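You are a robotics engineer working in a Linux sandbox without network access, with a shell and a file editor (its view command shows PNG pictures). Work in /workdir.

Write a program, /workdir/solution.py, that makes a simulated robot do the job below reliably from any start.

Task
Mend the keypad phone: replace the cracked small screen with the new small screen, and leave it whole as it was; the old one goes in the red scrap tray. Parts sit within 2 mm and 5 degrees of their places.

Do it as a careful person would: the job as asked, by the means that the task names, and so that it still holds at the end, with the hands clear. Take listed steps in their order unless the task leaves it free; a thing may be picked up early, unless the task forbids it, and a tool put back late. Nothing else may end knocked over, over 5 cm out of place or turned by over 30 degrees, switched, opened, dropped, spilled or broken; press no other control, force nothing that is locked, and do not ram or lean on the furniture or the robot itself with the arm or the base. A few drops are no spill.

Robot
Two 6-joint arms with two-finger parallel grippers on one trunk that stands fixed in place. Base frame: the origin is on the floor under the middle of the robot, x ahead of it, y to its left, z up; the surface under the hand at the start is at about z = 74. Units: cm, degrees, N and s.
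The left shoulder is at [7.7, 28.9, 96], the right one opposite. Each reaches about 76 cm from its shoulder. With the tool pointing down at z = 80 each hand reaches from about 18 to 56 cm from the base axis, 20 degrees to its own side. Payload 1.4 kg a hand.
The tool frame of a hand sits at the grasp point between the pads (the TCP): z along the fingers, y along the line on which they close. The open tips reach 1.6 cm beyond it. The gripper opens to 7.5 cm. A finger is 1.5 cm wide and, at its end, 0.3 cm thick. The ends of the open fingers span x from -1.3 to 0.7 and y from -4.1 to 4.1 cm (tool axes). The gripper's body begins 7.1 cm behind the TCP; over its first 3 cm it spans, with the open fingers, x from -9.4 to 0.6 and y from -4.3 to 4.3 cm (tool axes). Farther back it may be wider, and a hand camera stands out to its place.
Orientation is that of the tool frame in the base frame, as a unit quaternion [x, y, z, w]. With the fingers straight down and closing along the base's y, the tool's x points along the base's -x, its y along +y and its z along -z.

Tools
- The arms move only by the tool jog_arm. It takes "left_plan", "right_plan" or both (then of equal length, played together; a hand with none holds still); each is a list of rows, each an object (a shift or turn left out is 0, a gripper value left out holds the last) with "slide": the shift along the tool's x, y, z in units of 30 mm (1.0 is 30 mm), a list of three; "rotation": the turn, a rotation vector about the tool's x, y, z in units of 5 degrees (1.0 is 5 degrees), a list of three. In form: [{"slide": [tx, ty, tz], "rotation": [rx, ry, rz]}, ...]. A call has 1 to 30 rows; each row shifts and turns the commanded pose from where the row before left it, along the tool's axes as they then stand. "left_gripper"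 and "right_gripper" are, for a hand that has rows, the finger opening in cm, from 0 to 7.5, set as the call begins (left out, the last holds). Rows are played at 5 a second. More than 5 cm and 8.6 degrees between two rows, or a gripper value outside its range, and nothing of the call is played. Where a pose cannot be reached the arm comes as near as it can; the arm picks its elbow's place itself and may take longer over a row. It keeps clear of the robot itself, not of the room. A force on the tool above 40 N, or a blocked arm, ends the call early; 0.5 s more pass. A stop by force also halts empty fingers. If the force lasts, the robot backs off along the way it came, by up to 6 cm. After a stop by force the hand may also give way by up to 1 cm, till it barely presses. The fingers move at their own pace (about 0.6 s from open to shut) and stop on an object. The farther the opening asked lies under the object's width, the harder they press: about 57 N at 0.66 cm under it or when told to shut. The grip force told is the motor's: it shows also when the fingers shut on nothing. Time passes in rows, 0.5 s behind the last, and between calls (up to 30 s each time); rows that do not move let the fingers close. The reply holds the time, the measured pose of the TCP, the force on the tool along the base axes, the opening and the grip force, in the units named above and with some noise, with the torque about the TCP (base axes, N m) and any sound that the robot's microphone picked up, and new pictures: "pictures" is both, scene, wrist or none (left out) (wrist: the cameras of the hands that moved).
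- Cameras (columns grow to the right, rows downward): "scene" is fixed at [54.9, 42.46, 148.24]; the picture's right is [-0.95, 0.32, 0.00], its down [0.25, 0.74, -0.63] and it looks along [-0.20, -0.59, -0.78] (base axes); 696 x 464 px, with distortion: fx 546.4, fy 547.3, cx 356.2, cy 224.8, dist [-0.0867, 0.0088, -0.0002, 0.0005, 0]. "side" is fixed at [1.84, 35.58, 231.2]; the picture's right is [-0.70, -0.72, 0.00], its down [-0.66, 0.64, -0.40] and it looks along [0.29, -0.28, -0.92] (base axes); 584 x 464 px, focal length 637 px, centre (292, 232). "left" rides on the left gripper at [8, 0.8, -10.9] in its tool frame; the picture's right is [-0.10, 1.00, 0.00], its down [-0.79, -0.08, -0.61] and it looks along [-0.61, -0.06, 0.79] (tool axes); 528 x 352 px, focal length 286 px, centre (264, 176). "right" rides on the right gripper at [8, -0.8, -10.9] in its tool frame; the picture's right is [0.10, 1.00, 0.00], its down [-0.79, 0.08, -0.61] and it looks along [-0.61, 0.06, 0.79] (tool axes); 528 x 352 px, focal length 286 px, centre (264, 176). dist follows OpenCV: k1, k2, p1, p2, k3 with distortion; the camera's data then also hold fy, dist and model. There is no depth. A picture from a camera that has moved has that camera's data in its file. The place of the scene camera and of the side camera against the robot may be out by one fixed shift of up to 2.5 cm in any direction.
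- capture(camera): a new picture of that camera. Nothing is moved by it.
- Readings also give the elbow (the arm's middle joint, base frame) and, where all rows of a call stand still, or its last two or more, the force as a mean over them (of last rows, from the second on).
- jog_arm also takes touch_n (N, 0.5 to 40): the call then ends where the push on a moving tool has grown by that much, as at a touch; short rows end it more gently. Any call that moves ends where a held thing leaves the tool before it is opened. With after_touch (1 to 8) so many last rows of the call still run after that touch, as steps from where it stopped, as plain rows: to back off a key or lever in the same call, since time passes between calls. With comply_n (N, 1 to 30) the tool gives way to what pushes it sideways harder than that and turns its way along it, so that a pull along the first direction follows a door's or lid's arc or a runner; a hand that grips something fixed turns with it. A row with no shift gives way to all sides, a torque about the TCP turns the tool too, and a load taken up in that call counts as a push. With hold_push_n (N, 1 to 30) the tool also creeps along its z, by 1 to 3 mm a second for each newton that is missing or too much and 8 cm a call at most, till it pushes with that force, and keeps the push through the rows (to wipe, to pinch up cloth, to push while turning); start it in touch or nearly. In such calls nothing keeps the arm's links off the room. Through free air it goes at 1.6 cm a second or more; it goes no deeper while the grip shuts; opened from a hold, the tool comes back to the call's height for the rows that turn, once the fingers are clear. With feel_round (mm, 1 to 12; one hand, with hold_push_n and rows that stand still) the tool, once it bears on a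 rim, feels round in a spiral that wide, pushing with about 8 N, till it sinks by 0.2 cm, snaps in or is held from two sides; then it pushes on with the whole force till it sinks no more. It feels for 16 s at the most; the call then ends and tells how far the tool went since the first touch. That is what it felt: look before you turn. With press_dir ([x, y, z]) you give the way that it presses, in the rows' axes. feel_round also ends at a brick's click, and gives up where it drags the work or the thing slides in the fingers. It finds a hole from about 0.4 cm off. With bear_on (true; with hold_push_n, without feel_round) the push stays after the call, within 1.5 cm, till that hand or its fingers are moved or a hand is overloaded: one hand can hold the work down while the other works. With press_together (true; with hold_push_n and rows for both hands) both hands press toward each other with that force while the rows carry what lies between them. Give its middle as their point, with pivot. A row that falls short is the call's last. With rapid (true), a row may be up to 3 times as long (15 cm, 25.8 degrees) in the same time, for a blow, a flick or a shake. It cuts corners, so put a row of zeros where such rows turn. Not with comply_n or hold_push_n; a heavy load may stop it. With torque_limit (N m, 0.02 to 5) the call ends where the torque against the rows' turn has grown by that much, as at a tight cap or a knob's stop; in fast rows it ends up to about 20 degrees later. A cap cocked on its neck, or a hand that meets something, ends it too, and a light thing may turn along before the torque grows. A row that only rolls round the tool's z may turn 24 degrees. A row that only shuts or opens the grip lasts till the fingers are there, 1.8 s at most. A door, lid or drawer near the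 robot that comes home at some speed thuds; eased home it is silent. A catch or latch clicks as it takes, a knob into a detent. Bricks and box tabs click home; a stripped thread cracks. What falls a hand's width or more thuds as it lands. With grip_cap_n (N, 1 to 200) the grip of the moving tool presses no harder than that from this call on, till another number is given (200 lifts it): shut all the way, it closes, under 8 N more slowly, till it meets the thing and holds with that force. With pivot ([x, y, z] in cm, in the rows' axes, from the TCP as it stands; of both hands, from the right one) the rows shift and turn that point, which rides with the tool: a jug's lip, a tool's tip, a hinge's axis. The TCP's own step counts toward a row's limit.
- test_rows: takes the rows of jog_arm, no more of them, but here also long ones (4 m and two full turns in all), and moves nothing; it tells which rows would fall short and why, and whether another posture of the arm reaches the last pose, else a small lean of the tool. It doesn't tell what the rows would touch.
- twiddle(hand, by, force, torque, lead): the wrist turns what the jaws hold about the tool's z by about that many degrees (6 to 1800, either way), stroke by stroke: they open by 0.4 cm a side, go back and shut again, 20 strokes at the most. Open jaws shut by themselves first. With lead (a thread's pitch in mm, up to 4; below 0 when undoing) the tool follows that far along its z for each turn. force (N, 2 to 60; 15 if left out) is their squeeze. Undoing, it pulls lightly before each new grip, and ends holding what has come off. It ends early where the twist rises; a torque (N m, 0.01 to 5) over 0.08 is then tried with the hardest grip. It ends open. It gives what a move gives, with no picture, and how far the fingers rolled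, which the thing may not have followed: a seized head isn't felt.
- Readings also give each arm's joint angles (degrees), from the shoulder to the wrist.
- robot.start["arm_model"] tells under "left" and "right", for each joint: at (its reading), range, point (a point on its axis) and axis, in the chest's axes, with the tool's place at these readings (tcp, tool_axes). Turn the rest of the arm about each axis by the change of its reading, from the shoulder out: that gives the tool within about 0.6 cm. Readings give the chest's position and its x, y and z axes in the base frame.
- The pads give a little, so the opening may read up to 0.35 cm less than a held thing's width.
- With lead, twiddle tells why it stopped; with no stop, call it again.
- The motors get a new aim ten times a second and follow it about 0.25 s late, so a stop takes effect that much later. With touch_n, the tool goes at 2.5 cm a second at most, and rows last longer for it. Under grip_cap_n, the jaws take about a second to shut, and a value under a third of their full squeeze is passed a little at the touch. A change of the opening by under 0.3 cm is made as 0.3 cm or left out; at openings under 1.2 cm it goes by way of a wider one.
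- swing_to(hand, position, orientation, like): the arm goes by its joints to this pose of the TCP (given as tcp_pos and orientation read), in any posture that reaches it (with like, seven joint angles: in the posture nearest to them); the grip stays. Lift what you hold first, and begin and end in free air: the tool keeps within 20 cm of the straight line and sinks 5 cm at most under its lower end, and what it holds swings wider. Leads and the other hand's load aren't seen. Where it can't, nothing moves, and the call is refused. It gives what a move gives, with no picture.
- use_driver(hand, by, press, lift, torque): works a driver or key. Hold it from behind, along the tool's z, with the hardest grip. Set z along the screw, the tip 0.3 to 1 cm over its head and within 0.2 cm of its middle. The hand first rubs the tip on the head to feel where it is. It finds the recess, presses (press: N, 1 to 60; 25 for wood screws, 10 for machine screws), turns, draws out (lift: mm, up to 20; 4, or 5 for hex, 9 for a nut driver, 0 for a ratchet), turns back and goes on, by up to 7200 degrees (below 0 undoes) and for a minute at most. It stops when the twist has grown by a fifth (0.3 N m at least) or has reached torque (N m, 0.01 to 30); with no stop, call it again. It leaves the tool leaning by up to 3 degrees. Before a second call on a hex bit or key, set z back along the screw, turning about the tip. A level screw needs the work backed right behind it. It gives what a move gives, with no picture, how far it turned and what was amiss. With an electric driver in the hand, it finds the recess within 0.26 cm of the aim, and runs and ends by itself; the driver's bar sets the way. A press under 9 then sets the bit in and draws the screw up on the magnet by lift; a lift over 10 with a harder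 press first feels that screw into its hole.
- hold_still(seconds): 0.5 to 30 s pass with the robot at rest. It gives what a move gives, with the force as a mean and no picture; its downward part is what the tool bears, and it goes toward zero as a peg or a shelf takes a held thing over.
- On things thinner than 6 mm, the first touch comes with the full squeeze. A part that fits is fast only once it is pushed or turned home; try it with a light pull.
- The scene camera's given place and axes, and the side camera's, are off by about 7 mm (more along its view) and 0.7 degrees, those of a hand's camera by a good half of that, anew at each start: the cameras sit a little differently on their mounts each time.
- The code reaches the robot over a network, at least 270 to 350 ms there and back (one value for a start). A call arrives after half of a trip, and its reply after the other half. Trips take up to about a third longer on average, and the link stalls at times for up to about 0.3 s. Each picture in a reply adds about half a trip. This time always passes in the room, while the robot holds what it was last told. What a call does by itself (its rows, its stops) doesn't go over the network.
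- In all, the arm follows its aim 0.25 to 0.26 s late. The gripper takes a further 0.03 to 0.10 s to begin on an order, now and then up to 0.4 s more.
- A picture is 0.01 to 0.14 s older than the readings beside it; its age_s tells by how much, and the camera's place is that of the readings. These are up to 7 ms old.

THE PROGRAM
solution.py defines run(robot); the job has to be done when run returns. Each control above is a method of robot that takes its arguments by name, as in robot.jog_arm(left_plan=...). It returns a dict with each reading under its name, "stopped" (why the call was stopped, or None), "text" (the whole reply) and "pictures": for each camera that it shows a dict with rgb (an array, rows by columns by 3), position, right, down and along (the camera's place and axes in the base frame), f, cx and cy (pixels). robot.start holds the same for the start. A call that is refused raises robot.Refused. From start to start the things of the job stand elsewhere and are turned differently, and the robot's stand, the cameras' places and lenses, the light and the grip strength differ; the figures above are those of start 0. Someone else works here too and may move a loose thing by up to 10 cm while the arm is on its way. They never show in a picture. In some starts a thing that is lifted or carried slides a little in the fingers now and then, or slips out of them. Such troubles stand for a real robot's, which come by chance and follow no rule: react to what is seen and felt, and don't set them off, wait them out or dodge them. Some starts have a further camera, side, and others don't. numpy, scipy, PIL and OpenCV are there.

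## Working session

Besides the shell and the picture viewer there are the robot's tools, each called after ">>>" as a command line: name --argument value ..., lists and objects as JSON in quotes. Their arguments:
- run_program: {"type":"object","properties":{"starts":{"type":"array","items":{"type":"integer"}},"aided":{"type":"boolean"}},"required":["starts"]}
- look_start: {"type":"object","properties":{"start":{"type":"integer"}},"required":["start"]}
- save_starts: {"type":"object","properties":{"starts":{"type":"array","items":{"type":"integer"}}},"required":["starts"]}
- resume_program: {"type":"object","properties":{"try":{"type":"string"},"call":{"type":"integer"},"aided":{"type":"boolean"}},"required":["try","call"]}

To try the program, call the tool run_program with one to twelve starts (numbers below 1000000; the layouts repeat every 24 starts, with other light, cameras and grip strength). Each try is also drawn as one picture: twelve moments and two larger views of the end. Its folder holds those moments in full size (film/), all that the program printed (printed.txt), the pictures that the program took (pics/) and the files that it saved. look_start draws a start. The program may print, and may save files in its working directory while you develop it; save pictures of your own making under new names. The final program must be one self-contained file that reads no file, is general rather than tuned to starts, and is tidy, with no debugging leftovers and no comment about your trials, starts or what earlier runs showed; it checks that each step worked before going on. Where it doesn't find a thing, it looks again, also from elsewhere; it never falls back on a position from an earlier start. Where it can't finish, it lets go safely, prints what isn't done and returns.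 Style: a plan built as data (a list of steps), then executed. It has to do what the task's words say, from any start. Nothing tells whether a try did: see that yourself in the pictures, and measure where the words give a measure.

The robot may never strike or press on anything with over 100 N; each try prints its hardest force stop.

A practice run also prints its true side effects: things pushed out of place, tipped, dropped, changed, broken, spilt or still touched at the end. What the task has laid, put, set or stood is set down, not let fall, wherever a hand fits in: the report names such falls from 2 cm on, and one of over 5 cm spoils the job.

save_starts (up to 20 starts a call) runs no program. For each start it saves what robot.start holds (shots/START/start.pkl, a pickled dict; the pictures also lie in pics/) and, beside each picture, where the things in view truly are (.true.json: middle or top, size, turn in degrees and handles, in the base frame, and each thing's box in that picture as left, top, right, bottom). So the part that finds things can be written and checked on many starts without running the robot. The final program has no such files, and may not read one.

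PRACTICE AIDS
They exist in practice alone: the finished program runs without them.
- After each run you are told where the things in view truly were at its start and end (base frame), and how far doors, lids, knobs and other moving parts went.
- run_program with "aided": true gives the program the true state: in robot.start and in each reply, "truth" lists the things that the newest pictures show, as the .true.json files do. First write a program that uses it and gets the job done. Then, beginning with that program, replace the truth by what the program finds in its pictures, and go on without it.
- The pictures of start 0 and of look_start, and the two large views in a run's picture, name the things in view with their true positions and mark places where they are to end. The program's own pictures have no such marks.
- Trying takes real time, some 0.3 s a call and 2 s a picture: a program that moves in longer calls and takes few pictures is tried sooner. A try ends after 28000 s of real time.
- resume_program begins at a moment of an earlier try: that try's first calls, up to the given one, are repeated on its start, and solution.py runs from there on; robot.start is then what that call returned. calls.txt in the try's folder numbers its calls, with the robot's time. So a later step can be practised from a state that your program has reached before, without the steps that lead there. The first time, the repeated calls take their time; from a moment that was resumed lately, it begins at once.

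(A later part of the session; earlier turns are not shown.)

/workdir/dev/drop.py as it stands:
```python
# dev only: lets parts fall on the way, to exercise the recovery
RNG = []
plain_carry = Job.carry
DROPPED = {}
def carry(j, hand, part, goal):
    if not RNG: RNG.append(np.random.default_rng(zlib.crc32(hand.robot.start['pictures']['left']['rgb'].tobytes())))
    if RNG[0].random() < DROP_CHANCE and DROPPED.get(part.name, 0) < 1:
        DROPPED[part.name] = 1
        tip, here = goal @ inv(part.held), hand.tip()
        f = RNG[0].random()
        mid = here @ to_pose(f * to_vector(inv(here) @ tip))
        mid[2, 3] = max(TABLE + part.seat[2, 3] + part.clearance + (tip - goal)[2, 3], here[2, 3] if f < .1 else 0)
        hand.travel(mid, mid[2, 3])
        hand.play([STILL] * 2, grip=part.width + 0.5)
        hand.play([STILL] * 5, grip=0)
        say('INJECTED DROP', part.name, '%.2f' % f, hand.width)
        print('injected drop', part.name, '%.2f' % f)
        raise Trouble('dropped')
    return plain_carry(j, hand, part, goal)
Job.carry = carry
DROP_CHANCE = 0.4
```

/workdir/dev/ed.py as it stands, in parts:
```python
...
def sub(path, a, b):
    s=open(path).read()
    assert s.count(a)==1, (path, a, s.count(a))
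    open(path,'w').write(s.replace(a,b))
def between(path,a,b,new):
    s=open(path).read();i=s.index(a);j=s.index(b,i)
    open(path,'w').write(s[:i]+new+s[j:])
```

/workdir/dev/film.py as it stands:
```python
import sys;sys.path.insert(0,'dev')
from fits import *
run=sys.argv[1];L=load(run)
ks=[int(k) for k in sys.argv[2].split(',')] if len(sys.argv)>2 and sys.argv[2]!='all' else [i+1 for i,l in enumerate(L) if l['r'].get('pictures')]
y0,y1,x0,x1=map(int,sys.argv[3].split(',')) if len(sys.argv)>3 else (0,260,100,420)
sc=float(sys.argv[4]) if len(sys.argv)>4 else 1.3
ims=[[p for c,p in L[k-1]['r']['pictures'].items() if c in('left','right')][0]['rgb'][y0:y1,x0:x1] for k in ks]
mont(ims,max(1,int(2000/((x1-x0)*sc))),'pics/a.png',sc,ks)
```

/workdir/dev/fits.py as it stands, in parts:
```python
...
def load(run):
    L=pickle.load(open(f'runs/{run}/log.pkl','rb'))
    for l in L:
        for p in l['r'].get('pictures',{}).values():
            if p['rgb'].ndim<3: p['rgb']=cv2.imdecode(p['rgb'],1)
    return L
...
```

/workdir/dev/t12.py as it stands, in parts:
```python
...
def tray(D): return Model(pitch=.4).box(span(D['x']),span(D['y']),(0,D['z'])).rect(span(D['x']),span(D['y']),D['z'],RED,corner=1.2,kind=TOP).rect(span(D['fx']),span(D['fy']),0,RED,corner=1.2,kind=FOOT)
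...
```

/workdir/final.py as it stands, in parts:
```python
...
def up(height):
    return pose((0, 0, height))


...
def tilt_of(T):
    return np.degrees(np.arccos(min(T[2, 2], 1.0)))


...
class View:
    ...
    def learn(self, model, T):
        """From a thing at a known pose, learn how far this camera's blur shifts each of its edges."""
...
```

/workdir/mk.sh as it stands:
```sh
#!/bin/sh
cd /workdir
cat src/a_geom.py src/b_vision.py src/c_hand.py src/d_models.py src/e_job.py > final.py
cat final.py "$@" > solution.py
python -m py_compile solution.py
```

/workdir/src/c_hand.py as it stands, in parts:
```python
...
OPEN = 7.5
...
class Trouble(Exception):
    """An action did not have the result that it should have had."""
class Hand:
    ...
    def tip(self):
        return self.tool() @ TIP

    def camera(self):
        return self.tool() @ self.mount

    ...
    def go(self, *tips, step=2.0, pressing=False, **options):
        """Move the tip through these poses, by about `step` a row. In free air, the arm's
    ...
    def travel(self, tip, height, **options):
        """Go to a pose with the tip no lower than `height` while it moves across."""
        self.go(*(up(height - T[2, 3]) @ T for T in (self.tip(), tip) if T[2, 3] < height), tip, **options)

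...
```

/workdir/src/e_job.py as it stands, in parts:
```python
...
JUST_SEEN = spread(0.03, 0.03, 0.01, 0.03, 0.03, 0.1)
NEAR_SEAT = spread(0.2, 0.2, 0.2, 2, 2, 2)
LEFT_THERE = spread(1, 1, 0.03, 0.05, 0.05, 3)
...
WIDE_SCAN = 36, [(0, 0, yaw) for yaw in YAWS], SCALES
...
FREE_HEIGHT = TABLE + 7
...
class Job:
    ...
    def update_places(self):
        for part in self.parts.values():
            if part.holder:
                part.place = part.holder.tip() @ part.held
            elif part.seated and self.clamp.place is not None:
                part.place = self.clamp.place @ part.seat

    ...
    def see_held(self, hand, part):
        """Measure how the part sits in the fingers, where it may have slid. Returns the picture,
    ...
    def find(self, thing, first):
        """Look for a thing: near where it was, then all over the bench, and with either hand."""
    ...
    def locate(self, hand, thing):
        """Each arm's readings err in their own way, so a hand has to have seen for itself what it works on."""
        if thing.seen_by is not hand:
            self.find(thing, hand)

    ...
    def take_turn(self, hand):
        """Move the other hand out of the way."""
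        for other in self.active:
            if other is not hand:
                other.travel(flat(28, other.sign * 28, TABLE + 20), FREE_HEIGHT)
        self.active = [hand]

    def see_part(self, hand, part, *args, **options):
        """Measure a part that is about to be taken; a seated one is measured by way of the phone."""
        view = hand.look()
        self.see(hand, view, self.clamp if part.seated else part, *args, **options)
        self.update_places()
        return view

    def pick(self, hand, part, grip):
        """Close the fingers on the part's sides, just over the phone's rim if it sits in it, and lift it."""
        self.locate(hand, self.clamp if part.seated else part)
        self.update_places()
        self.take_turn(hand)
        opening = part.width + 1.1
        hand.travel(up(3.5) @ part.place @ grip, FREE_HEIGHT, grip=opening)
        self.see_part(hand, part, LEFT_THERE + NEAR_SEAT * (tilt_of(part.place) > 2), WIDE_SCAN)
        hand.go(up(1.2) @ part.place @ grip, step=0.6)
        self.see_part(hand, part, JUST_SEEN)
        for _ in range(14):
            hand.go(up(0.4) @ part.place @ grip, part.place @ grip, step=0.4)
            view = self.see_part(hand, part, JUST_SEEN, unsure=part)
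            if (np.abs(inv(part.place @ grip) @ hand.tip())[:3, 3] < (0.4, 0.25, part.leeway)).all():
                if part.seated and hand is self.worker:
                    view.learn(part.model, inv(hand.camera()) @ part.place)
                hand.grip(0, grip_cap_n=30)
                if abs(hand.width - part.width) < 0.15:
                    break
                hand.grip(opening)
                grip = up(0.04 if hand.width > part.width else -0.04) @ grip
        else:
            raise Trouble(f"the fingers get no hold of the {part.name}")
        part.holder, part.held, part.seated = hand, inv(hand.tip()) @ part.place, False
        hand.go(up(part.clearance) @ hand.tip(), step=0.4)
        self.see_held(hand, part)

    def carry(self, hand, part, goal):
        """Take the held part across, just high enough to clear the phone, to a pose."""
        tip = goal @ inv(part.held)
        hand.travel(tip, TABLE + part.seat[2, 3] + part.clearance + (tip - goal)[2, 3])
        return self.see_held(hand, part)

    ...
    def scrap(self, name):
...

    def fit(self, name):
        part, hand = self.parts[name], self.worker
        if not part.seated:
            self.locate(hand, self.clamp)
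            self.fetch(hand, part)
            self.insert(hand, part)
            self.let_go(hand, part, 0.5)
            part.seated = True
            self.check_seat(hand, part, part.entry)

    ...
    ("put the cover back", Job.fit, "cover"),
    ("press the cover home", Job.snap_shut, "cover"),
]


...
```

```bash
cd /workdir && grep -n -A26 "#67 == pick left cracked" runs/017_start19/trace.txt | cut -c1-200; python - <<'E'
import pickle
L=pickle.load(open('runs/017_start19/log.pkl','rb'))
print([ (i+1,L[i]['r']['left_force']) for i in range(67,105) if L[i]['call']=='jog_arm'])
E
```

```text
52:#67 == pick left cracked screen 
53-#69 see phone 0.98  at [51.8  13.71 73.99  0.   -0.01  0.52] tip/cracked screen [-0.14 -0.32  3.73] 
54-#71 see phone 0.94  tip/cracked screen [-0.17 -0.19  1.3 ] 
55-#73 see phone 0.80  tip/cracked screen [-0.04 -0.22  0.11] 
56-#75 see phone 0.80  tip/cracked screen [-0.04 -0.22  0.12] 
57-#77 see phone 0.80  tip/cracked screen [-0.04 -0.22  0.11] 
58-#79 see phone 0.80  tip/cracked screen [-0.04 -0.22  0.1 ] 
59-#81 see phone 0.80  tip/cracked screen [-0.03 -0.22  0.1 ] 
60-#83 see phone 0.86  tip/cracked screen [-0.02 -0.22  0.11] 
61-#85 see phone 0.80  tip/cracked screen [-0.03 -0.21  0.11] 
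62-#87 see phone 0.77  tip/cracked screen [-0.03 -0.21  0.1 ] 
63-#89 see phone 0.80  tip/cracked screen [-0.04 -0.21  0.11] 
64-#91 see phone 0.83  tip/cracked screen [-0.02 -0.21  0.1 ] 
65-#93 see phone 0.80  tip/cracked screen [-0.04 -0.2   0.11] 
66-#95 see phone 0.80  tip/cracked screen [-0.04 -0.21  0.11] 
67-#97 see phone 0.80  tip/cracked screen [-0.04 -0.21  0.09] 
68-#99 see phone 0.80  tip/cracked screen [-0.04 -0.2   0.09] 
69-#99 !!TROUBLE the fingers get no hold of the cracked screen
70-#101 free [36.  -0.5]
71-#101 == pick left cracked screen 
72-#103 see phone 0.98  at [51.83 13.63 73.98 -0.01 -0.02  0.34] tip/cracked screen [-0.15 -0.04  3.43] 
73-#105 see phone 0.97  tip/cracked screen [-0.13 -0.05  1.3 ] 
74-#107 see phone 0.80  tip/cracked screen [-0.09 -0.08  0.12] 
75-#108 grip 3.08 25.8
76-#110 held cracked screen 1.00  [ 0.01 -0.02 -0.04 -0.2  -0.51 -0.04] w 3.08 true [53.5, 14.1, 77.5] 0.0 0
77-#110 == set_down left cracked screen 
78-#112 held cracked screen 0.99  [ 0.02 -0.03 -0.06 -0.19 -0.52 -0.04] w 3.08 true [35.4, -0.1, 75.6] 0.0 0
[(68, [-0.7, -0.4, 0.6]), (70, [-0.1, -0.3, 1.3]), (72, [-0.1, -1.5, 2.9]), (74, [0.0, 0.1, 2.5]), (76, [-1.7, -1.2, 4.7]), (78, [-0.6, -2.0, 7.0]), (80, [-0.7, -2.3, 6.4]), (82, [-3.1, -2.6, 6.1]), (84, [-3.6, -2.2, 6.2]), (86, [-2.9, -2.7, 8.1]), (88, [-3.7, -3.7, 8.4]), (90, [-2.3, -2.8, 9.2]), (92, [-4.8, -2.7, 8.8]), (94, [-4.7, -2.6, 8.4]), (96, [-3.2, -2.7, 8.6]), (98, [-5.1, -2.9, 10.1]), (100, [1.2, -0.8, 1.0]), (102, [-0.4, 0.3, 0.8]), (104, [-0.4, 0.6, -0.1])]
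```

```bash
cd /workdir && python - <<'E'
exec(open('dev/ed.py').read())
between(J,'    def pick(self, hand, part, grip):','    def carry(self, hand, part, goal):','''    def reach_round(self, hand, part, grip):
        """Bring the open fingers down on both sides of the part. Returns the last picture."""
        for count in range(8):
            hand.go(up(0.4) @ part.place @ grip, part.place @ grip, step=0.4)
            view = self.see_part(hand, part, JUST_SEEN, unsure=part)
            miss = (inv(part.place @ grip) @ hand.tip())[:3, 3]
            if (np.abs(miss) < (0.4, 0.25, part.leeway)).all():
                return view
            if count % 2 and miss[2] > 0.3:  # a finger stands on a neighbour: ease that away, and come down narrower
                if not part.seated:
                    hand.grip(min(part.width + 2.6, OPEN))
                hand.go(up(1.5) @ part.place @ grip, step=0.6)
                hand.go(up(1.2) @ part.place @ grip, grip=part.width + 0.6)
                self.see_part(hand, part, JUST_SEEN)
        raise Trouble(f"the fingers do not get round the {part.name}")

    def pick(self, hand, part, grip):
        """Close the fingers on the part's sides, just over the phone's rim if it sits in it, and lift it."""
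        self.locate(hand, self.clamp if part.seated else part)
        self.update_places()
        self.take_turn(hand)
        opening = part.width + 1.1
        hand.travel(up(3.5) @ part.place @ grip, FREE_HEIGHT, grip=opening)
        self.see_part(hand, part, LEFT_THERE + NEAR_SEAT * (tilt_of(part.place) > 2), WIDE_SCAN)
        hand.go(up(1.2) @ part.place @ grip, step=0.6)
        self.see_part(hand, part, JUST_SEEN)
        for _ in range(5):
            view = self.reach_round(hand, part, grip)
            if part.seated and hand is self.worker:
                view.learn(part.model, inv(hand.camera()) @ part.place)
            hand.grip(0, grip_cap_n=30)
            if abs(hand.width - part.width) < 0.15:
                break
            grip = up(0.04 if hand.width > part.width else -0.04) @ grip
            hand.grip(opening)
        else:
            raise Trouble(f"the fingers get no hold of the {part.name}")
        part.holder, part.held, part.seated = hand, inv(hand.tip()) @ part.place, False
        hand.go(up(part.clearance) @ hand.tip(), step=0.4)
        self.see_held(hand, part)

''')
sub(J,'''    def fit(self, name):''','''    def recheck_scrap(self, name):
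        for thing in self.tray, self.parts[name]:
            self.find(thing, self.tray.seen_by)
        self.scrap(name)

    def fit(self, name):''')
sub(J,'''    ("press the cover home", Job.snap_shut, "cover"),
''','''    ("press the cover home", Job.snap_shut, "cover"),
    ("see that the cracked screen is still in the scrap tray", Job.recheck_scrap, "old"),
''')
E
cat dev/ed.py; grep -n "def reach_round" -A45 src/e_job.py | head -60
```

```text
V,H,M,J='src/b_vision.py','src/c_hand.py','src/d_models.py','src/e_job.py'
def sub(path, a, b):
    s=open(path).read()
    assert s.count(a)==1, (path, a, s.count(a))
    open(path,'w').write(s.replace(a,b))
def between(path,a,b,new):
    s=open(path).read();i=s.index(a);j=s.index(b,i)
    open(path,'w').write(s[:i]+new+s[j:])
198:    def reach_round(self, hand, part, grip):
199-        """Bring the open fingers down on both sides of the part. Returns the last picture."""
200-        for count in range(8):
201-            hand.go(up(0.4) @ part.place @ grip, part.place @ grip, step=0.4)
202-            view = self.see_part(hand, part, JUST_SEEN, unsure=part)
203-            miss = (inv(part.place @ grip) @ hand.tip())[:3, 3]
204-            if (np.abs(miss) < (0.4, 0.25, part.leeway)).all():
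205-                return view
206-            if count % 2 and miss[2] > 0.3:  # a finger stands on a neighbour: ease that away, and come down narrower
207-                if not part.seated:
208-                    hand.grip(min(part.width + 2.6, OPEN))
209-                hand.go(up(1.5) @ part.place @ grip, step=0.6)
210-                hand.go(up(1.2) @ part.place @ grip, grip=part.width + 0.6)
211-                self.see_part(hand, part, JUST_SEEN)
212-        raise Trouble(f"the fingers do not get round the {part.name}")
213-
214-    def pick(self, hand, part, grip):
215-        """Close the fingers on the part's sides, just over the phone's rim if it sits in it, and lift it."""
216-        self.locate(hand, self.clamp if part.seated else part)
217-        self.update_places()
218-        self.take_turn(hand)
219-        opening = part.width + 1.1
220-        hand.travel(up(3.5) @ part.place @ grip, FREE_HEIGHT, grip=opening)
221-        self.see_part(hand, part, LEFT_THERE + NEAR_SEAT * (tilt_of(part.place) > 2), WIDE_SCAN)
222-        hand.go(up(1.2) @ part.place @ grip, step=0.6)
223-        self.see_part(hand, part, JUST_SEEN)
224-        for _ in range(5):
225-            view = self.reach_round(hand, part, grip)
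226-            if part.seated and hand is self.worker:
227-                view.learn(part.model, inv(hand.camera()) @ part.place)
228-            hand.grip(0, grip_cap_n=30)
229-            if abs(hand.width - part.width) < 0.15:
230-                break
231-            grip = up(0.04 if hand.width > part.width else -0.04) @ grip
232-            hand.grip(opening)
233-        else:
234-            raise Trouble(f"the fingers get no hold of the {part.name}")
235-        part.holder, part.held, part.seated = hand, inv(hand.tip()) @ part.place, False
236-        hand.go(up(part.clearance) @ hand.tip(), step=0.4)
237-        self.see_held(hand, part)
238-
239-    def carry(self, hand, part, goal):
240-        """Take the held part across, just high enough to clear the phone, to a pose."""
241-        tip = goal @ inv(part.held)
242-        hand.travel(tip, TABLE + part.seat[2, 3] + part.clearance + (tip - goal)[2, 3])
243-        return self.see_held(hand, part)
```

```bash
cd /workdir && ./mk.sh dev/spy.py dev/drop.py
```

```text
(no output)
```

>>> run_program --starts '[19,24,25,26,27,28,29,30]' --aided true

```text
start 19: the program ran to its end; ended at 552 s after 306 calls; force stops 0; side effects: none; picture: runs/019_start19/film.png
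truly, at the start (base frame, cm): new small screen middle [44.9, 39.1, 75.3], turned -118.0 degrees; steel carrier middle [51.0, 14.0, 76.9], turned -90.0 degrees; keypad middle [48.4, 14.0, 77.4], turned -90.0 degrees; keypad phone body middle [51.0, 14.0, 76.3], turned -90.0 degrees; blue phone cover middle [51.0, 14.0, 77.0], turned -90.0 degrees; cracked small screen middle [53.6, 14.0, 76.8], turned -90.0 degrees; red scrap tray top [54.5, -3.9, 74.4], turned -82.0 degrees; blue parts tray middle [44.9, 39.1, 74.5], turned -118.0 degrees; phone clamp middle [51.0, 14.0, 75.2], turned -90.0 degrees; red scrap tray middle [54.5, -3.9, 74.5], turned -82.0 degrees; keypad phone leaflet middle [78.1, 21.2, 87.3], turned -88.0 degrees
truly, at the end (base frame, cm): new small screen middle [44.9, 39.1, 75.3], turned -118.0 degrees; steel carrier middle [34.4, 7.9, 74.4], turned -80.0 degrees; keypad middle [31.8, 7.5, 74.9], turned -80.0 degrees; keypad phone body middle [51.0, 14.0, 76.3], turned -90.0 degrees; blue phone cover middle [35.5, 14.6, 74.5], turned -91.0 degrees; cracked small screen middle [39.8, 1.9, 74.2], turned 100.0 degrees; red scrap tray top [54.5, -3.9, 74.4], turned -82.0 degrees; blue parts tray middle [44.9, 39.1, 74.5], turned -118.0 degrees; phone clamp middle [51.0, 14.0, 75.2], turned -90.0 degrees; red scrap tray middle [54.5, -3.9, 74.5], turned -82.0 degrees
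injected drop cover 0.22
take the cover off: dropped
injected drop cracked screen 0.77
put the cracked screen in the scrap tray: dropped
put the cracked screen in the scrap tray: the fingers do not get round the cracked screen
put the cracked screen in the scrap tray: the cracked screen is not where it was
put the cracked screen in the scrap tray: the cracked screen is not to be seen
put the cracked screen in the scrap tray: the cracked screen is not to be seen
put the cracked screen in the scrap tray: the cracked screen is not to be seen
put the cracked screen in the scrap tray: the cracked screen is not to be seen
put the cracked screen in the scrap tray: the cracked screen is not to be seen
Not done: put the cracked screen in the scrap tray; fit the new screen; put the carrier and the keypad back; put the cover back; press the cover home; see that the cracked screen is still in the scrap tray

start 24: the program ran to its end; ended at 391 s after 247 calls; force stops 0; side effects: none; picture: runs/019_start24/film.png
truly, at the start (base frame, cm): new small screen middle [45.9, 14.4, 75.3], turned -119.0 degrees; steel carrier middle [51.0, -6.0, 76.9], turned -90.0 degrees; keypad middle [48.4, -6.0, 77.4], turned -90.0 degrees; keypad phone body middle [51.0, -6.0, 76.3], turned -90.0 degrees; blue phone cover middle [51.0, -6.0, 77.0], turned -90.0 degrees; cracked small screen middle [53.6, -6.0, 76.8], turned -90.0 degrees; red scrap tray top [51.7, -27.1, 74.4], turned -114.0 degrees; red scrap tray middle [51.7, -27.1, 74.5], turned -114.0 degrees; phone clamp middle [51.0, -6.0, 75.2], turned -90.0 degrees; blue parts tray middle [45.9, 14.4, 74.5], turned -119.0 degrees
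truly, at the end (base frame, cm): new small screen middle [53.6, -6.0, 76.8], turned -90.0 degrees; steel carrier middle [51.0, -6.0, 76.9], turned -90.0 degrees; keypad middle [48.4, -6.0, 77.4], turned -90.0 degrees; keypad phone body middle [51.0, -6.0, 76.3], turned -90.0 degrees; blue phone cover middle [51.0, -6.0, 77.0], turned -90.0 degrees; cracked small screen middle [51.7, -27.2, 74.6], turned -86.0 degrees; red scrap tray top [51.7, -27.1, 74.4], turned -114.0 degrees; blue parts tray middle [45.9, 14.4, 74.5], turned -119.0 degrees; red scrap tray middle [51.7, -27.1, 74.5], turned -114.0 degrees; phone clamp middle [51.0, -6.0, 75.2], turned -90.0 degrees
injected drop cover 0.52
take the cover off: dropped
take the carrier off with the keypad on it: the right hand was stopped: stopped in row 5 (right hand): the held thing left the tool; the commanded pose is now the measured one
injected drop cracked screen 0.41
put the cracked screen in the scrap tray: dropped
injected drop new screen 0.71
fit the new screen: dropped
The phone is mended.

start 25: the program ran to its end; ended at 373 s after 230 calls; force stops 0; side effects: none; picture: runs/019_start25/film.png
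truly, at the start (base frame, cm): new small screen middle [45.0, 26.5, 75.3], turned -54.0 degrees; steel carrier middle [51.0, 4.0, 76.9], turned -90.0 degrees; keypad middle [48.4, 4.0, 77.4], turned -90.0 degrees; keypad phone body middle [51.0, 4.0, 76.3], turned -90.0 degrees; blue phone cover middle [51.0, 4.0, 77.0], turned -90.0 degrees; cracked small screen middle [53.6, 4.0, 76.8], turned -90.0 degrees; red scrap tray top [49.3, -20.8, 74.4], turned -79.0 degrees; red scrap tray middle [49.3, -20.8, 74.5], turned -79.0 degrees; blue parts tray middle [45.0, 26.5, 74.5], turned -54.0 degrees; phone clamp middle [51.0, 4.0, 75.2], turned -90.0 degrees
truly, at the end (base frame, cm): new small screen middle [53.6, 4.0, 76.8], turned -90.0 degrees; steel carrier middle [51.0, 4.0, 76.9], turned -90.0 degrees; keypad middle [48.4, 4.0, 77.4], turned -90.0 degrees; keypad phone body middle [51.0, 4.0, 76.3], turned -90.0 degrees; blue phone cover middle [51.0, 4.0, 77.0], turned -90.0 degrees; cracked small screen middle [49.3, -21.0, 74.6], turned -79.0 degrees; red scrap tray top [49.3, -20.8, 74.4], turned -79.0 degrees; blue parts tray middle [45.0, 26.5, 74.5], turned -54.0 degrees; red scrap tray middle [49.3, -20.8, 74.5], turned -79.0 degrees; phone clamp middle [51.0, 4.0, 75.2], turned -90.0 degrees
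injected drop cracked screen 0.88
put the cracked screen in the scrap tray: dropped
injected drop carrier 0.42
put the carrier and the keypad back: dropped
The phone is mended.

start 26: the program ran to its end; ended at 334 s after 205 calls; force stops 0; side effects: none; picture: runs/019_start26/film.png
truly, at the start (base frame, cm): new small screen middle [48.9, 16.2, 75.3], turned -94.0 degrees; steel carrier middle [51.0, -6.0, 76.9], turned -90.0 degrees; keypad middle [48.4, -6.0, 77.4], turned -90.0 degrees; keypad phone body middle [51.0, -6.0, 76.3], turned -90.0 degrees; blue phone cover middle [51.0, -6.0, 77.0], turned -90.0 degrees; cracked small screen middle [53.6, -6.0, 76.8], turned -90.0 degrees; red scrap tray top [50.2, -19.8, 74.4], turned -78.0 degrees; blue parts tray middle [48.9, 16.2, 74.5], turned -94.0 degrees; red scrap tray middle [50.2, -19.8, 74.5], turned -78.0 degrees; phone clamp middle [51.0, -6.0, 75.2], turned -90.0 degrees
truly, at the end (base frame, cm): new small screen middle [53.6, -6.0, 76.8], turned -90.0 degrees; steel carrier middle [51.0, -6.0, 76.9], turned -90.0 degrees; keypad middle [48.4, -6.0, 77.4], turned -90.0 degrees; keypad phone body middle [51.0, -6.0, 76.3], turned -90.0 degrees; blue phone cover middle [51.0, -6.0, 77.0], turned -90.0 degrees; cracked small screen middle [50.4, -20.0, 74.6], turned -76.0 degrees; red scrap tray top [50.2, -19.8, 74.4], turned -78.0 degrees; red scrap tray middle [50.2, -19.8, 74.5], turned -78.0 degrees; blue parts tray middle [48.9, 16.2, 74.5], turned -94.0 degrees; phone clamp middle [51.0, -6.0, 75.2], turned -90.0 degrees
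injected drop cracked screen 0.87
put the cracked screen in the scrap tray: dropped
injected drop new screen 0.19
fit the new screen: dropped
The phone is mended.

start 27: the program ran to its end; ended at 335 s after 213 calls; force stops 0; side effects: none; picture: runs/019_start27/film.png
truly, at the start (base frame, cm): new small screen middle [50.0, 12.0, 75.3], turned -100.0 degrees; keypad middle [48.4, -6.0, 77.4], turned -90.0 degrees; keypad phone body middle [51.0, -6.0, 76.3], turned -90.0 degrees; blue phone cover middle [51.0, -6.0, 77.0], turned -90.0 degrees; cracked small screen middle [53.6, -6.0, 76.8], turned -90.0 degrees; red scrap tray top [55.5, -26.9, 74.4], turned -91.0 degrees; blue parts tray middle [50.0, 12.0, 74.5], turned -100.0 degrees; red scrap tray middle [55.5, -26.9, 74.5], turned -91.0 degrees; phone clamp middle [51.0, -6.0, 75.2], turned -90.0 degrees
truly, at the end (base frame, cm): new small screen middle [53.6, -6.0, 76.8], turned -90.0 degrees; steel carrier middle [51.0, -6.0, 76.9], turned -90.0 degrees; keypad middle [48.4, -6.0, 77.4], turned -90.0 degrees; keypad phone body middle [51.0, -6.0, 76.3], turned -90.0 degrees; blue phone cover middle [51.0, -6.0, 77.0], turned -90.0 degrees; cracked small screen middle [55.6, -27.0, 74.6], turned -86.0 degrees; red scrap tray top [55.5, -26.9, 74.4], turned -91.0 degrees; red scrap tray middle [55.5, -26.9, 74.5], turned -91.0 degrees; blue parts tray middle [50.0, 12.0, 74.5], turned -100.0 degrees; phone clamp middle [51.0, -6.0, 75.2], turned -90.0 degrees
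injected drop cracked screen 0.56
put the cracked screen in the scrap tray: dropped
injected drop new screen 0.59
fit the new screen: dropped
injected drop cover 0.37
put the cover back: dropped
The phone is mended.

start 28: the program ran to its end; ended at 632 s after 326 calls; force stops 0; side effects: none; picture: runs/019_start28/film.png
truly, at the start (base frame, cm): new small screen middle [46.1, 28.3, 75.3], turned -105.0 degrees; steel carrier middle [51.0, 9.0, 76.9], turned -90.0 degrees; keypad middle [48.4, 9.0, 77.4], turned -90.0 degrees; keypad phone body middle [51.0, 9.0, 76.3], turned -90.0 degrees; blue phone cover middle [51.0, 9.0, 77.0], turned -90.0 degrees; cracked small screen middle [53.6, 9.0, 76.8], turned -90.0 degrees; red scrap tray top [52.9, -7.7, 74.4], turned -94.0 degrees; blue parts tray middle [46.1, 28.3, 74.5], turned -105.0 degrees; phone clamp middle [51.0, 9.0, 75.2], turned -90.0 degrees; red scrap tray middle [52.9, -7.7, 74.5], turned -94.0 degrees; keypad phone leaflet middle [76.2, 15.1, 87.3], turned -87.0 degrees
truly, at the end (base frame, cm): new small screen middle [41.2, -4.0, 74.3], turned -91.0 degrees; steel carrier middle [34.0, 6.6, 74.4], turned -89.0 degrees; keypad middle [31.4, 6.6, 74.9], turned -89.0 degrees; keypad phone body middle [51.0, 9.0, 76.3], turned -90.0 degrees; blue phone cover middle [35.2, 14.1, 74.5], turned -89.0 degrees; cracked small screen middle [43.7, 2.0, 74.2], turned 82.0 degrees; red scrap tray top [52.9, -7.7, 74.4], turned -94.0 degrees; blue parts tray middle [46.1, 28.3, 74.5], turned -105.0 degrees; phone clamp middle [51.0, 9.0, 75.2], turned -90.0 degrees; red scrap tray middle [52.9, -7.7, 74.5], turned -94.0 degrees
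injected drop cracked screen 0.56
put the cracked screen in the scrap tray: dropped
put the cracked screen in the scrap tray: the cracked screen is not where it was
put the cracked screen in the scrap tray: the cracked screen is not to be seen
put the cracked screen in the scrap tray: something is in the way of the cracked screen
put the cracked screen in the scrap tray: something is in the way of the cracked screen
put the cracked screen in the scrap tray: something is in the way of the cracked screen
put the cracked screen in the scrap tray: something is in the way of the cracked screen
put the cracked screen in the scrap tray: something is in the way of the cracked screen
Not done: put the cracked screen in the scrap tray; fit the new screen; put the carrier and the keypad back; put the cover back; press the cover home; see that the cracked screen is still in the scrap tray

start 29: the program ran to its end; ended at 523 s after 297 calls; force stops 0; side effects: none; picture: runs/019_start29/film.png
truly, at the start (base frame, cm): new small screen middle [48.8, 18.1, 75.3], turned -85.0 degrees; steel carrier middle [51.0, 4.0, 76.9], turned -90.0 degrees; keypad middle [48.4, 4.0, 77.4], turned -90.0 degrees; keypad phone body middle [51.0, 4.0, 76.3], turned -90.0 degrees; blue phone cover middle [51.0, 4.0, 77.0], turned -90.0 degrees; cracked small screen middle [53.6, 4.0, 76.8], turned -90.0 degrees; red scrap tray top [53.1, -16.7, 74.4], turned -80.0 degrees; red scrap tray middle [53.1, -16.7, 74.5], turned -80.0 degrees; blue parts tray middle [48.8, 18.1, 74.5], turned -85.0 degrees; phone clamp middle [51.0, 4.0, 75.2], turned -90.0 degrees
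truly, at the end (base frame, cm): new small screen middle [53.6, 4.0, 76.8], turned -90.0 degrees; steel carrier middle [36.4, -1.0, 74.4], turned -88.0 degrees; keypad middle [32.9, -1.1, 75.0], turned -88.0 degrees; keypad phone body middle [51.0, 4.0, 76.3], turned -90.0 degrees; blue phone cover middle [35.1, 14.8, 74.5], turned -90.0 degrees; cracked small screen middle [53.3, -17.0, 74.6], turned -76.0 degrees; red scrap tray top [53.1, -16.7, 74.4], turned -80.0 degrees; blue parts tray middle [48.8, 18.1, 74.5], turned -85.0 degrees; red scrap tray middle [53.1, -16.7, 74.5], turned -80.0 degrees; phone clamp middle [51.0, 4.0, 75.2], turned -90.0 degrees
injected drop carrier 0.57
take the carrier off with the keypad on it: dropped
take the carrier off with the keypad on it: the carrier is not where it was
take the carrier off with the keypad on it: the carrier is not where it was
take the carrier off with the keypad on it: the carrier is not where it was
take the carrier off with the keypad on it: the carrier is not where it was
take the carrier off with the keypad on it: the carrier is not where it was
take the carrier off with the keypad on it: the carrier is not where it was
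put the cracked screen in the scrap tray: the phone is not where it was
injected drop cracked screen 0.06
put the cracked screen in the scrap tray: dropped
put the carrier and the keypad back: the carrier is not where it was
put the carrier and the keypad back: the carrier has turned in the fingers
put the carrier and the keypad back: the carrier is not where it was
put the carrier and the keypad back: the carrier is not where it was
put the carrier and the keypad back: the carrier is not where it was
put the carrier and the keypad back: the carrier is not where it was
put the carrier and the keypad back: the carrier is not where it was
put the carrier and the keypad back: the carrier is not where it was
Not done: put the carrier and the keypad back; put the cover back; press the cover home; see that the cracked screen is still in the scrap tray

start 30: the program ran to its end; ended at 386 s after 243 calls; force stops 0; side effects: none; picture: runs/019_start30/film.png
truly, at the start (base frame, cm): new small screen middle [49.3, 38.7, 75.3], turned -103.0 degrees; steel carrier middle [51.0, 14.0, 76.9], turned -90.0 degrees; keypad middle [48.4, 14.0, 77.4], turned -90.0 degrees; keypad phone body middle [51.0, 14.0, 76.3], turned -90.0 degrees; blue phone cover middle [51.0, 14.0, 77.0], turned -90.0 degrees; cracked small screen middle [53.6, 14.0, 76.8], turned -90.0 degrees; red scrap tray top [52.6, -8.9, 74.4], turned -114.0 degrees; red scrap tray middle [52.6, -8.9, 74.5], turned -114.0 degrees; phone clamp middle [51.0, 14.0, 75.2], turned -90.0 degrees; blue parts tray middle [49.3, 38.7, 74.5], turned -103.0 degrees
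truly, at the end (base frame, cm): new small screen middle [53.6, 14.1, 76.8], turned -90.0 degrees; steel carrier middle [51.0, 14.0, 76.9], turned -90.0 degrees; keypad middle [48.4, 14.0, 77.4], turned -90.0 degrees; keypad phone body middle [51.0, 14.0, 76.3], turned -90.0 degrees; blue phone cover middle [51.0, 14.0, 77.0], turned -90.0 degrees; cracked small screen middle [52.6, -9.1, 74.6], turned -63.0 degrees; red scrap tray top [52.6, -8.9, 74.4], turned -114.0 degrees; blue parts tray middle [49.3, 38.8, 74.5], turned -103.0 degrees; phone clamp middle [51.0, 14.0, 75.2], turned -90.0 degrees; red scrap tray middle [52.6, -8.9, 74.5], turned -114.0 degrees
injected drop cracked screen 0.32
put the cracked screen in the scrap tray: dropped
injected drop new screen 0.13
fit the new screen: dropped
The phone is mended.
```

```bash
cd /workdir && grep -n "INJECTED DROP cracked" -A60 runs/019_start19/trace.txt | cut -c1-170 | sed -n 1,62p
```

```text
75:#102 INJECTED DROP cracked screen 0.77 0.0
76-#102 !!TROUBLE dropped
77-#103 == find cracked screen left
78-#105 spot left cracked screen [40.25  2.75 74.    6.  ]
79-#107 spot left cracked screen [40.   2.5 74.   6. ]
80-#107 see cracked screen 0.99 tip [ -0.67   2.87   5.91 -11.55  -6.24 -53.07] at [39.64  3.09 74.42 12.74  1.87 13.58] true [39.2, 3.7, 74.6] 13.0 13
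81-#107 == pick right cracked screen 
82-#107 == find cracked screen right
83-#110 spot right cracked screen [39.25  3.   75.2   6.  ]
84-#112 spot right cracked screen [39.5  2.5 75.2  6. ]
85-#112 see cracked screen 0.99 tip [ -1.23   0.37   6.55 -12.37   3.85  27.72] at [39.89  3.2  74.62 13.02  0.8  16.38] true [39.2, 3.7, 74.6] 13.0 13
86-#114 see cracked screen 1.00 tip [ 0.15  1.26  3.39 -0.43  0.34  0.31] at [39.95  3.09 74.6  13.48  0.77 16.55] true [39.2, 3.7, 74.6] 13.0 13
87-#116 see cracked screen 1.00 tip [ 0.01  0.33  1.31 -0.01 -0.11 -0.09] at [39.95  3.09 74.6  13.48  0.77 16.55] true [39.2, 3.7, 74.6] 13.0 13
88-#118 see cracked screen 0.97 tip [ 0.09 -0.02  0.16 -0.03 -0.18 -0.2 ] at [39.95  3.08 74.59 13.48  0.77 16.56] true [39.2, 3.7, 74.6] 13.0 13
89-#120 see cracked screen 0.97 tip [ 0.09 -0.01  0.17 -0.   -0.27 -0.26] at [39.94  3.09 74.59 13.48  0.77 16.57] true [39.2, 3.7, 74.6] 13.0 13
90-#122 see cracked screen 0.98 tip [ 0.09 -0.    0.16  0.15 -0.17  0.11] at [39.94  3.09 74.6  13.48  0.77 16.57] true [39.2, 3.7, 74.6] 13.0 13
91-#124 see cracked screen 0.98 tip [ 0.09 -0.07  0.16 -0.09 -0.05 -0.03] at [39.94  3.09 74.6  13.48  0.77 16.58] true [39.2, 3.7, 74.6] 13.0 13
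92-#126 see cracked screen 0.98 tip [ 0.1  -0.07  0.15 -0.32 -0.15 -0.07] at [39.94  3.1  74.6  13.48  0.77 16.56] true [39.2, 3.7, 74.6] 13.0 13
93-#128 see cracked screen 0.98 tip [ 0.1  -0.07  0.14 -0.2  -0.2  -0.01] at [39.94  3.09 74.6  13.48  0.77 16.56] true [39.2, 3.7, 74.6] 13.0 13
94-#130 see cracked screen 0.98 tip [ 0.09 -0.07  0.15 -0.21 -0.22 -0.04] at [39.93  3.1  74.6  13.48  0.77 16.57] true [39.2, 3.7, 74.6] 13.0 13
95-#132 see cracked screen 0.98 tip [ 0.11 -0.07  0.14 -0.11 -0.09  0.04] at [39.92  3.12 74.6  13.48  0.77 16.57] true [39.2, 3.7, 74.6] 13.0 13
96-#132 !!TROUBLE the fingers do not get round the cracked screen
97-#132 == pick right cracked screen 
98-#134 see cracked screen 0.99 tip [-0.18  1.1   3.01  0.23  0.57  0.11] at [40.12  3.12 74.66 13.57  0.47 16.5 ] true [39.2, 3.7, 74.6] 13.0 13
99-#136 see cracked screen 0.98 tip [-0.2   0.37  0.96  0.12  0.66  0.08] at [40.12  3.11 74.66 13.57  0.47 16.5 ] true [39.2, 3.7, 74.6] 13.0 13
100-#138 see cracked screen 0.98 tip [ 0.04 -0.04  0.17  0.19 -0.05  0.03] at [40.11  3.11 74.65 13.57  0.47 16.49] true [39.2, 3.7, 74.6] 13.0 13
101-#140 see cracked screen 0.97 tip [ 0.05 -0.04  0.18  0.18 -0.11  0.01] at [40.1   3.12 74.65 13.57  0.47 16.49] true [39.2, 3.7, 74.6] 13.0 13
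102-#142 see cracked screen 0.97 tip [ 0.05 -0.04  0.16 -0.04 -0.12  0.02] at [40.1   3.12 74.65 13.57  0.47 16.49] true [39.2, 3.7, 74.6] 13.0 13
103-#144 see cracked screen 0.97 tip [ 0.05 -0.04  0.16 -0.04 -0.12  0.03] at [40.1   3.12 74.65 13.57  0.47 16.48] true [39.2, 3.7, 74.6] 13.0 13
104-#146 see cracked screen 0.97 tip [ 0.06 -0.04  0.15 -0.35 -0.06 -0.01] at [40.1   3.11 74.65 13.57  0.48 16.47] true [39.2, 3.7, 74.6] 13.0 13
105-#148 see cracked screen 0.98 tip [ 0.08 -0.04  0.13 -0.36 -0.1  -0.07] at [40.1   3.12 74.65 13.57  0.48 16.47] true [39.2, 3.7, 74.6] 13.0 13
106-#149 grip 0.0 31.1
107-#152 see cracked screen 0.09 tip [ 0.86  0.93  0.04  1.93 -1.85  0.5 ] at [40.1   3.12 74.65 13.57  0.48 16.47] true [39.7, 2.9, 75.6] 193.0 107
108-#152 !!TROUBLE the cracked screen is not where it was
109-#152 == find cracked screen right
110-#154 spot right cracked screen None
111-#156 spot right cracked screen None
112-#158 spot right cracked screen None
113-#160 spot right cracked screen None
114-#162 spot right cracked screen None
115-#164 spot right cracked screen None
116-#167 spot left cracked screen None
117-#169 spot left cracked screen None
118-#171 spot left cracked screen [45.25 17.25 76.5  72.  ]
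119-#173 spot left cracked screen [45.25 17.25 76.5  72.  ]
120-#173 see cracked screen 0.17 tip [  0.28   0.57   5.16   0.09   0.26 -90.92] at [45.25 17.25 76.5   0.    0.   72.  ] true [39.8, 1.9, 74.2] 190.0 180
121-#175 spot left cracked screen [44.75 18.25 77.5  72.  ]
122-#177 spot left cracked screen [44.5  17.75 77.5  72.  ]
123-#177 see cracked screen 0.20 tip [  0.83   0.56   4.96   0.04   0.19 -89.26] at [44.5  17.75 77.5   0.    0.   72.  ] true [39.8, 1.9, 74.2] 190.0 180
124-#179 spot left cracked screen None
125-#181 spot left cracked screen [43.75 18.25 77.5  72.  ]
126-#183 spot left cracked screen [45.   17.25 76.5  72.  ]
127-#183 see cracked screen 0.19 tip [  1.06   2.21   5.93  -0.04   0.07 -89.85] at [45.   17.25 76.5   0.    0.   72.  ] true [39.8, 1.9, 74.2] 190.0 180
128-#183 !!TROUBLE the cracked screen is not to be seen
129-#183 == find cracked screen left
130-#185 spot left cracked screen None
131-#187 spot left cracked screen None
132-#189 spot left cracked screen [46.25 17.   75.2  72.  ]
133-#191 spot left cracked screen [46.25 16.75 75.2  72.  ]
134-#191 see cracked screen 0.17 tip [  0.58   1.27   5.65   0.24   0.3  -90.79] at [46.25 16.75 75.2   0.    0.   72.  ] true [39.8, 1.9, 74.2] 190.0 180
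135-#193 spot left cracked screen [46.75 17.   75.2  72.  ]
```

```bash
cd /workdir && grep -n "INJECTED DROP cracked" -A50 runs/019_start28/trace.txt | cut -c1-170
```

```text
59:#79 INJECTED DROP cracked screen 0.56 0.0
60-#79 !!TROUBLE dropped
61-#80 == find cracked screen left
62-#82 spot left cracked screen None
63-#84 spot left cracked screen None
64-#86 spot left cracked screen [45.75 12.5  75.2  72.  ]
65-#88 spot left cracked screen None
66-#90 spot left cracked screen [43.75 14.5  77.5  72.  ]
67-#92 spot left cracked screen None
68-#94 spot left cracked screen None
69-#96 spot left cracked screen None
70-#99 spot right cracked screen None
71-#101 spot right cracked screen [ 43.75   5.75  77.5  -72.  ]
72-#103 spot right cracked screen [45.25 33.   74.   -6.  ]
73-#103 see cracked screen 0.60 tip [  3.55 -25.24   9.79  -3.87   1.79  54.58] at [ 44.89  31.79  74.32   4.04  -0.13 -10.35] true [43.7, 2.0, 74.2] 172.0 180
74-#106 free [36.5  0. ]
75-#106 == pick left cracked screen 
76-#106 == find cracked screen left
77-#108 spot left cracked screen [43.25 15.5  77.5  72.  ]
78-#110 spot left cracked screen [43.75 13.75 77.5  72.  ]
79-#110 see cracked screen 0.32 tip [  1.99   1.85   5.22  -0.03   0.19 -92.71] at [43.75 13.75 77.5   0.    0.   72.  ] true [43.7, 2.0, 74.2] 172.0 180
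80-#112 spot left cracked screen [43.25 14.75 77.5  72.  ]
81-#114 spot left cracked screen None
82-#116 spot left cracked screen [45.  13.  76.5 72. ]
83-#118 spot left cracked screen [44.25 13.75 77.5  72.  ]
84-#118 see cracked screen 0.30 tip [  0.02  -0.33   4.04   0.13   0.21 -95.19] at [44.25 13.75 77.5   0.    0.   72.  ] true [43.7, 2.0, 74.2] 172.0 180
85-#120 spot left cracked screen [43.75 14.5  77.5  72.  ]
86-#122 spot left cracked screen [44.   13.75 77.5  72.  ]
87-#122 see cracked screen 0.23 tip [  1.15   1.24   5.04   0.18   0.29 -93.87] at [44.   13.75 77.5   0.    0.   72.  ] true [43.7, 2.0, 74.2] 172.0 180
88-#124 spot left cracked screen None
89-#126 spot left cracked screen None
90-#129 spot right cracked screen [ 49.    9.5  74.  -36. ]
91-#133 spot right cracked screen [44.5  24.75 77.5  -6.  ]
92-#133 see cracked screen 0.58 tip [  6.63 -15.54   3.32   3.13  -0.92  54.86] at [ 44.66  25.73  77.28  -1.09  -0.74 -11.44] true [43.7, 2.0, 74.2] 172.0 180
93-#133 see cracked screen 0.55 tip [  6.38 -15.66   3.6    2.15  -1.52  54.17] at [ 44.73  25.83  77.42  -0.    -0.   -10.91] true [43.7, 2.0, 74.2] 172.0 180
94-#136 see cracked screen 0.15 tip [-0.14  0.09  3.4   0.25  0.32  0.6 ] at [ 44.73  25.83  77.42  -0.    -0.   -10.91] true [43.7, 2.0, 74.2] 172.0 180
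95-#136 !!TROUBLE the cracked screen is not where it was
96-#136 == find cracked screen left
97-#138 spot left cracked screen [43.25 14.75 77.5  72.  ]
98-#140 spot left cracked screen None
99-#142 spot left cracked screen [43.25 14.25 77.5  72.  ]
100-#144 spot left cracked screen None
101-#146 spot left cracked screen [45.75 12.5  75.2  72.  ]
102-#148 spot left cracked screen [46.75 11.75 74.   72.  ]
103-#148 see cracked screen 0.30 tip [  1.04   2.21   6.9   -0.    -0.17 -95.14] at [46.75 11.75 74.    0.    0.   72.  ] true [43.7, 2.0, 74.2] 172.0 180
104-#150 spot left cracked screen [43.75 14.5  77.5  72.  ]
105-#152 spot left cracked screen None
106-#154 spot left cracked screen None
107-#156 spot left cracked screen None
108-#159 spot right cracked screen [ 47.    32.75  74.   -18.  ]
109-#161 spot right cracked screen [ 49.25   9.25  74.   -36.  ]
```

```bash
cd /workdir && ls runs | wc -l; ls runs | tr '\n' ' ' | sed 's/_start/:/g'; echo; grep -l "left the tool\|left the fingers" runs/*/trace.txt; grep -B4 -A6 "held thing left the tool\|left the fingers" runs/*/trace.txt | cut -c6-200 | grep -v "TEXT"
```

```text
65
003:0 004:0 005:1 006:0 007:0 008:0 009:1 009:11 009:12 009:15 009:17 009:19 009:20 009:22 009:23 009:3 009:6 009:9 010:0 010:23 011:0 011:23 012:0 013:0 013:2 014:0 014:1 014:15 014:23 015:2 015:23 015:3 015:4 015:5 015:6 016:10 016:11 016:12 016:13 016:23 016:7 016:8 016:9 017:11 017:14 017:16 017:17 017:18 017:19 017:7 017:9 018:15 018:16 018:19 018:20 018:21 018:22 019:19 019:24 019:25 019:26 019:27 019:28 019:29 019:30 
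runs/011_start23/trace.txt
runs/016_start11/trace.txt
runs/019_start24/trace.txt
011_start23/trace.txt-#42 see phone 0.80  
011_start23/trace.txt-#42 see carrier 0.61 tip [ 0.04 -0.01  1.51 -0.07  0.12 -0.09] seat [-0.01  0.    0.01 -0.01 -0.04  0.05] true [51.0, 4.0, 76.9] 0.0 0
011_start23/trace.txt-#44 see phone 0.84  
011_start23/trace.txt-#44 see carrier 0.70 tip [ 0.    0.1  -0.02  0.11 -0.02  0.31] seat [-0.01 -0.    0.01 -0.   -0.07  0.04] true [51.0, 4.0, 76.9] 0.0 0
011_start23/trace.txt-#46 Traceback (most recent call last):
011_start23/trace.txt-  File "solution.py", line 920, in run
011_start23/trace.txt-    plain_run(Spy(robot))
011_start23/trace.txt-    ~~~~~~~~~^^^^^^^^^^^^
011_start23/trace.txt-  File "solution.py", line 865, in run
011_start23/trace.txt-    step(job, *arguments)

011_start23/trace.txt-    hand.go(pose(sag) @ up(lift) @ part.place @ part.grip, step=0.4)
011_start23/trace.txt-    ~~~~~~~^^^^^^^^^^^^^^^^^^^^^^^^^^^^^^^^^^^^^^^^^^^^^^^^^^^^^^^^^
011_start23/trace.txt-  File "solution.py", line 439, in go
011_start23/trace.txt-    raise Trouble(f"the {self.side} hand was stopped: {self.reply['stopped']}")
011_start23/trace.txt:<run_path>.Trouble: the left hand was stopped: stopped in row 4 (left hand): the held thing left the tool; the commanded pose is now the measured one
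011_start23/trace.txt-

016_start11/trace.txt-#137 see carrier 0.78 tip [-0.    0.06 -0.03  0.12 -0.07 -0.15] at [ 46.01 -30.72  74.01   0.     0.    -0.44] true [44.9, -32.0, 74.4] -3.0 0
016_start11/trace.txt-#138 grip 3.98 31.1
016_start11/trace.txt-#140 held carrier 0.78  [-0.03  0.01  0.07 -0.3  -0.11 -0.07] w 3.98 true [44.9, -32.0, 75.5] -3.0 0
016_start11/trace.txt-#140 == insert right carrier
016_start11/trace.txt:#141 !!TROUBLE the right hand was stopped: stopped in row 8 (right hand): the held thing left the tool; the commanded pose is now the measured one
016_start11/trace.txt-#142 == find carrier right
016_start11/trace.txt-#144 spot right carrier None
016_start11/trace.txt-#146 spot right carrier None
016_start11/trace.txt-#148 spot right carrier None
016_start11/trace.txt-#150 spot right carrier None
016_start11/trace.txt-#152 spot right carrier None

019_start24/trace.txt-#72 see phone 1.00  tip/carrier [0.02 0.01 0.05] 
019_start24/trace.txt-#73 grip 3.98 27.1
019_start24/trace.txt-#75 held carrier 0.73  [-0.1  -0.   -0.02  0.03  0.29  0.14] w 3.98 true [51.0, -6.0, 77.9] 0.0 0
019_start24/trace.txt-#75 == set_down right carrier 
019_start24/trace.txt:#76 !!TROUBLE the right hand was stopped: stopped in row 5 (right hand): the held thing left the tool; the commanded pose is now the measured one
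019_start24/trace.txt-#77 == find carrier right
019_start24/trace.txt-#79 spot right carrier [43.   -7.75 75.2  18.  ]
019_start24/trace.txt-#81 spot right carrier [42.75 -7.5  75.2  18.  ]
019_start24/trace.txt-#81 see carrier 0.85 tip [-0.22 -1.32  9.02  2.49 18.72 20.19] at [ 43.16  -7.71  75.63   2.63 -18.78  10.43] true [43.0, -8.7, 76.1] 11.0 20
019_start24/trace.txt-#83 free [36.   -2.25]
019_start24/trace.txt-#83 == pick right carrier 
```

```bash
cd /workdir && grep -n "INJECTED DROP carrier" -A30 runs/019_start29/trace.txt | cut -c1-170; python dev/film.py 019_start28 82,84,86 0,352,0,528 1.2; cp pics/a.png pics/b.png
```

```text
45:#56 INJECTED DROP carrier 0.57 0.0
46-#56 !!TROUBLE dropped
47-#57 == find carrier left
48-#59 spot left carrier [43.    4.25 74.   -6.  ]
49-#61 spot left carrier [42.75  4.25 74.   -6.  ]
50-#61 see carrier 0.60 tip [  0.74   1.     7.65  -0.99  19.64 -35.41] at [ 42.12   5.05  75.28  -4.59 -18.68   1.26] true [41.4, 6.0, 76.3] 2.0 21
51-#63 free [35.25 -1.25]
52-#63 == pick left carrier 
53-#65 see carrier 0.51 tip [ 0.98 -0.31  3.36 -0.23  0.22 -0.45] at [ 42.12   5.05  75.28  -4.59 -18.68   1.26] true [41.4, 6.0, 76.3] 2.0 21
54-#65 !!TROUBLE the carrier is not where it was
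55-#65 == find carrier left
56-#67 spot left carrier [41.75  5.25 75.2  -6.  ]
57-#69 spot left carrier [42.5   4.75 74.   -6.  ]
58-#69 see carrier 0.75 tip [  0.91   2.15   8.93  -6.46  22.86 -37.67] at [ 41.64   5.76  75.09  -0.01 -22.19   3.42] true [41.4, 6.0, 76.3] 2.0 21
59-#71 free [35.25 -1.25]
60-#71 == pick left carrier 
61-#73 see carrier 0.56 tip [ 1.12 -0.02  3.34  0.45 -1.13  1.  ] at [ 41.76   5.71  75.15  -0.16 -21.15   2.32] true [41.4, 6.0, 76.3] 2.0 21
62-#75 see carrier 0.51 tip [ 0.41  0.01  1.14  0.15 -0.08  0.08] at [ 41.76   5.71  75.15  -0.16 -21.15   2.32] true [41.4, 6.0, 76.3] 2.0 21
63-#75 !!TROUBLE the carrier is not where it was
64-#75 == find carrier left
65-#77 spot left carrier [41.75  5.25 74.   -6.  ]
66-#79 spot left carrier [41.5  5.  74.  -6. ]
67-#79 see carrier 0.77 tip [  1.     2.11   8.16  -7.03  21.94 -37.43] at [ 41.3    5.63  74.94   0.23 -21.94   3.2 ] true [41.4, 6.0, 76.3] 2.0 21
68-#81 free [35.5  -0.75]
69-#81 == pick left carrier 
70-#83 see carrier 0.59 tip [ 0.92 -0.25  3.31  0.51 -1.1   1.05] at [ 41.64   5.72  75.05  -0.25 -21.     1.98] true [41.4, 6.0, 76.3] 2.0 21
71-#85 see carrier 0.49 tip [ 0.38 -0.06  1.16 -0.02 -0.03  0.13] at [ 41.64   5.72  75.05  -0.25 -21.     1.98] true [41.4, 6.0, 76.3] 2.0 21
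72-#85 !!TROUBLE the carrier is not where it was
73-#85 == find carrier left
74-#87 spot left carrier [41.5   5.25 74.   -6.  ]
75-#89 spot left carrier [41.5   5.25 74.   -6.  ]
```

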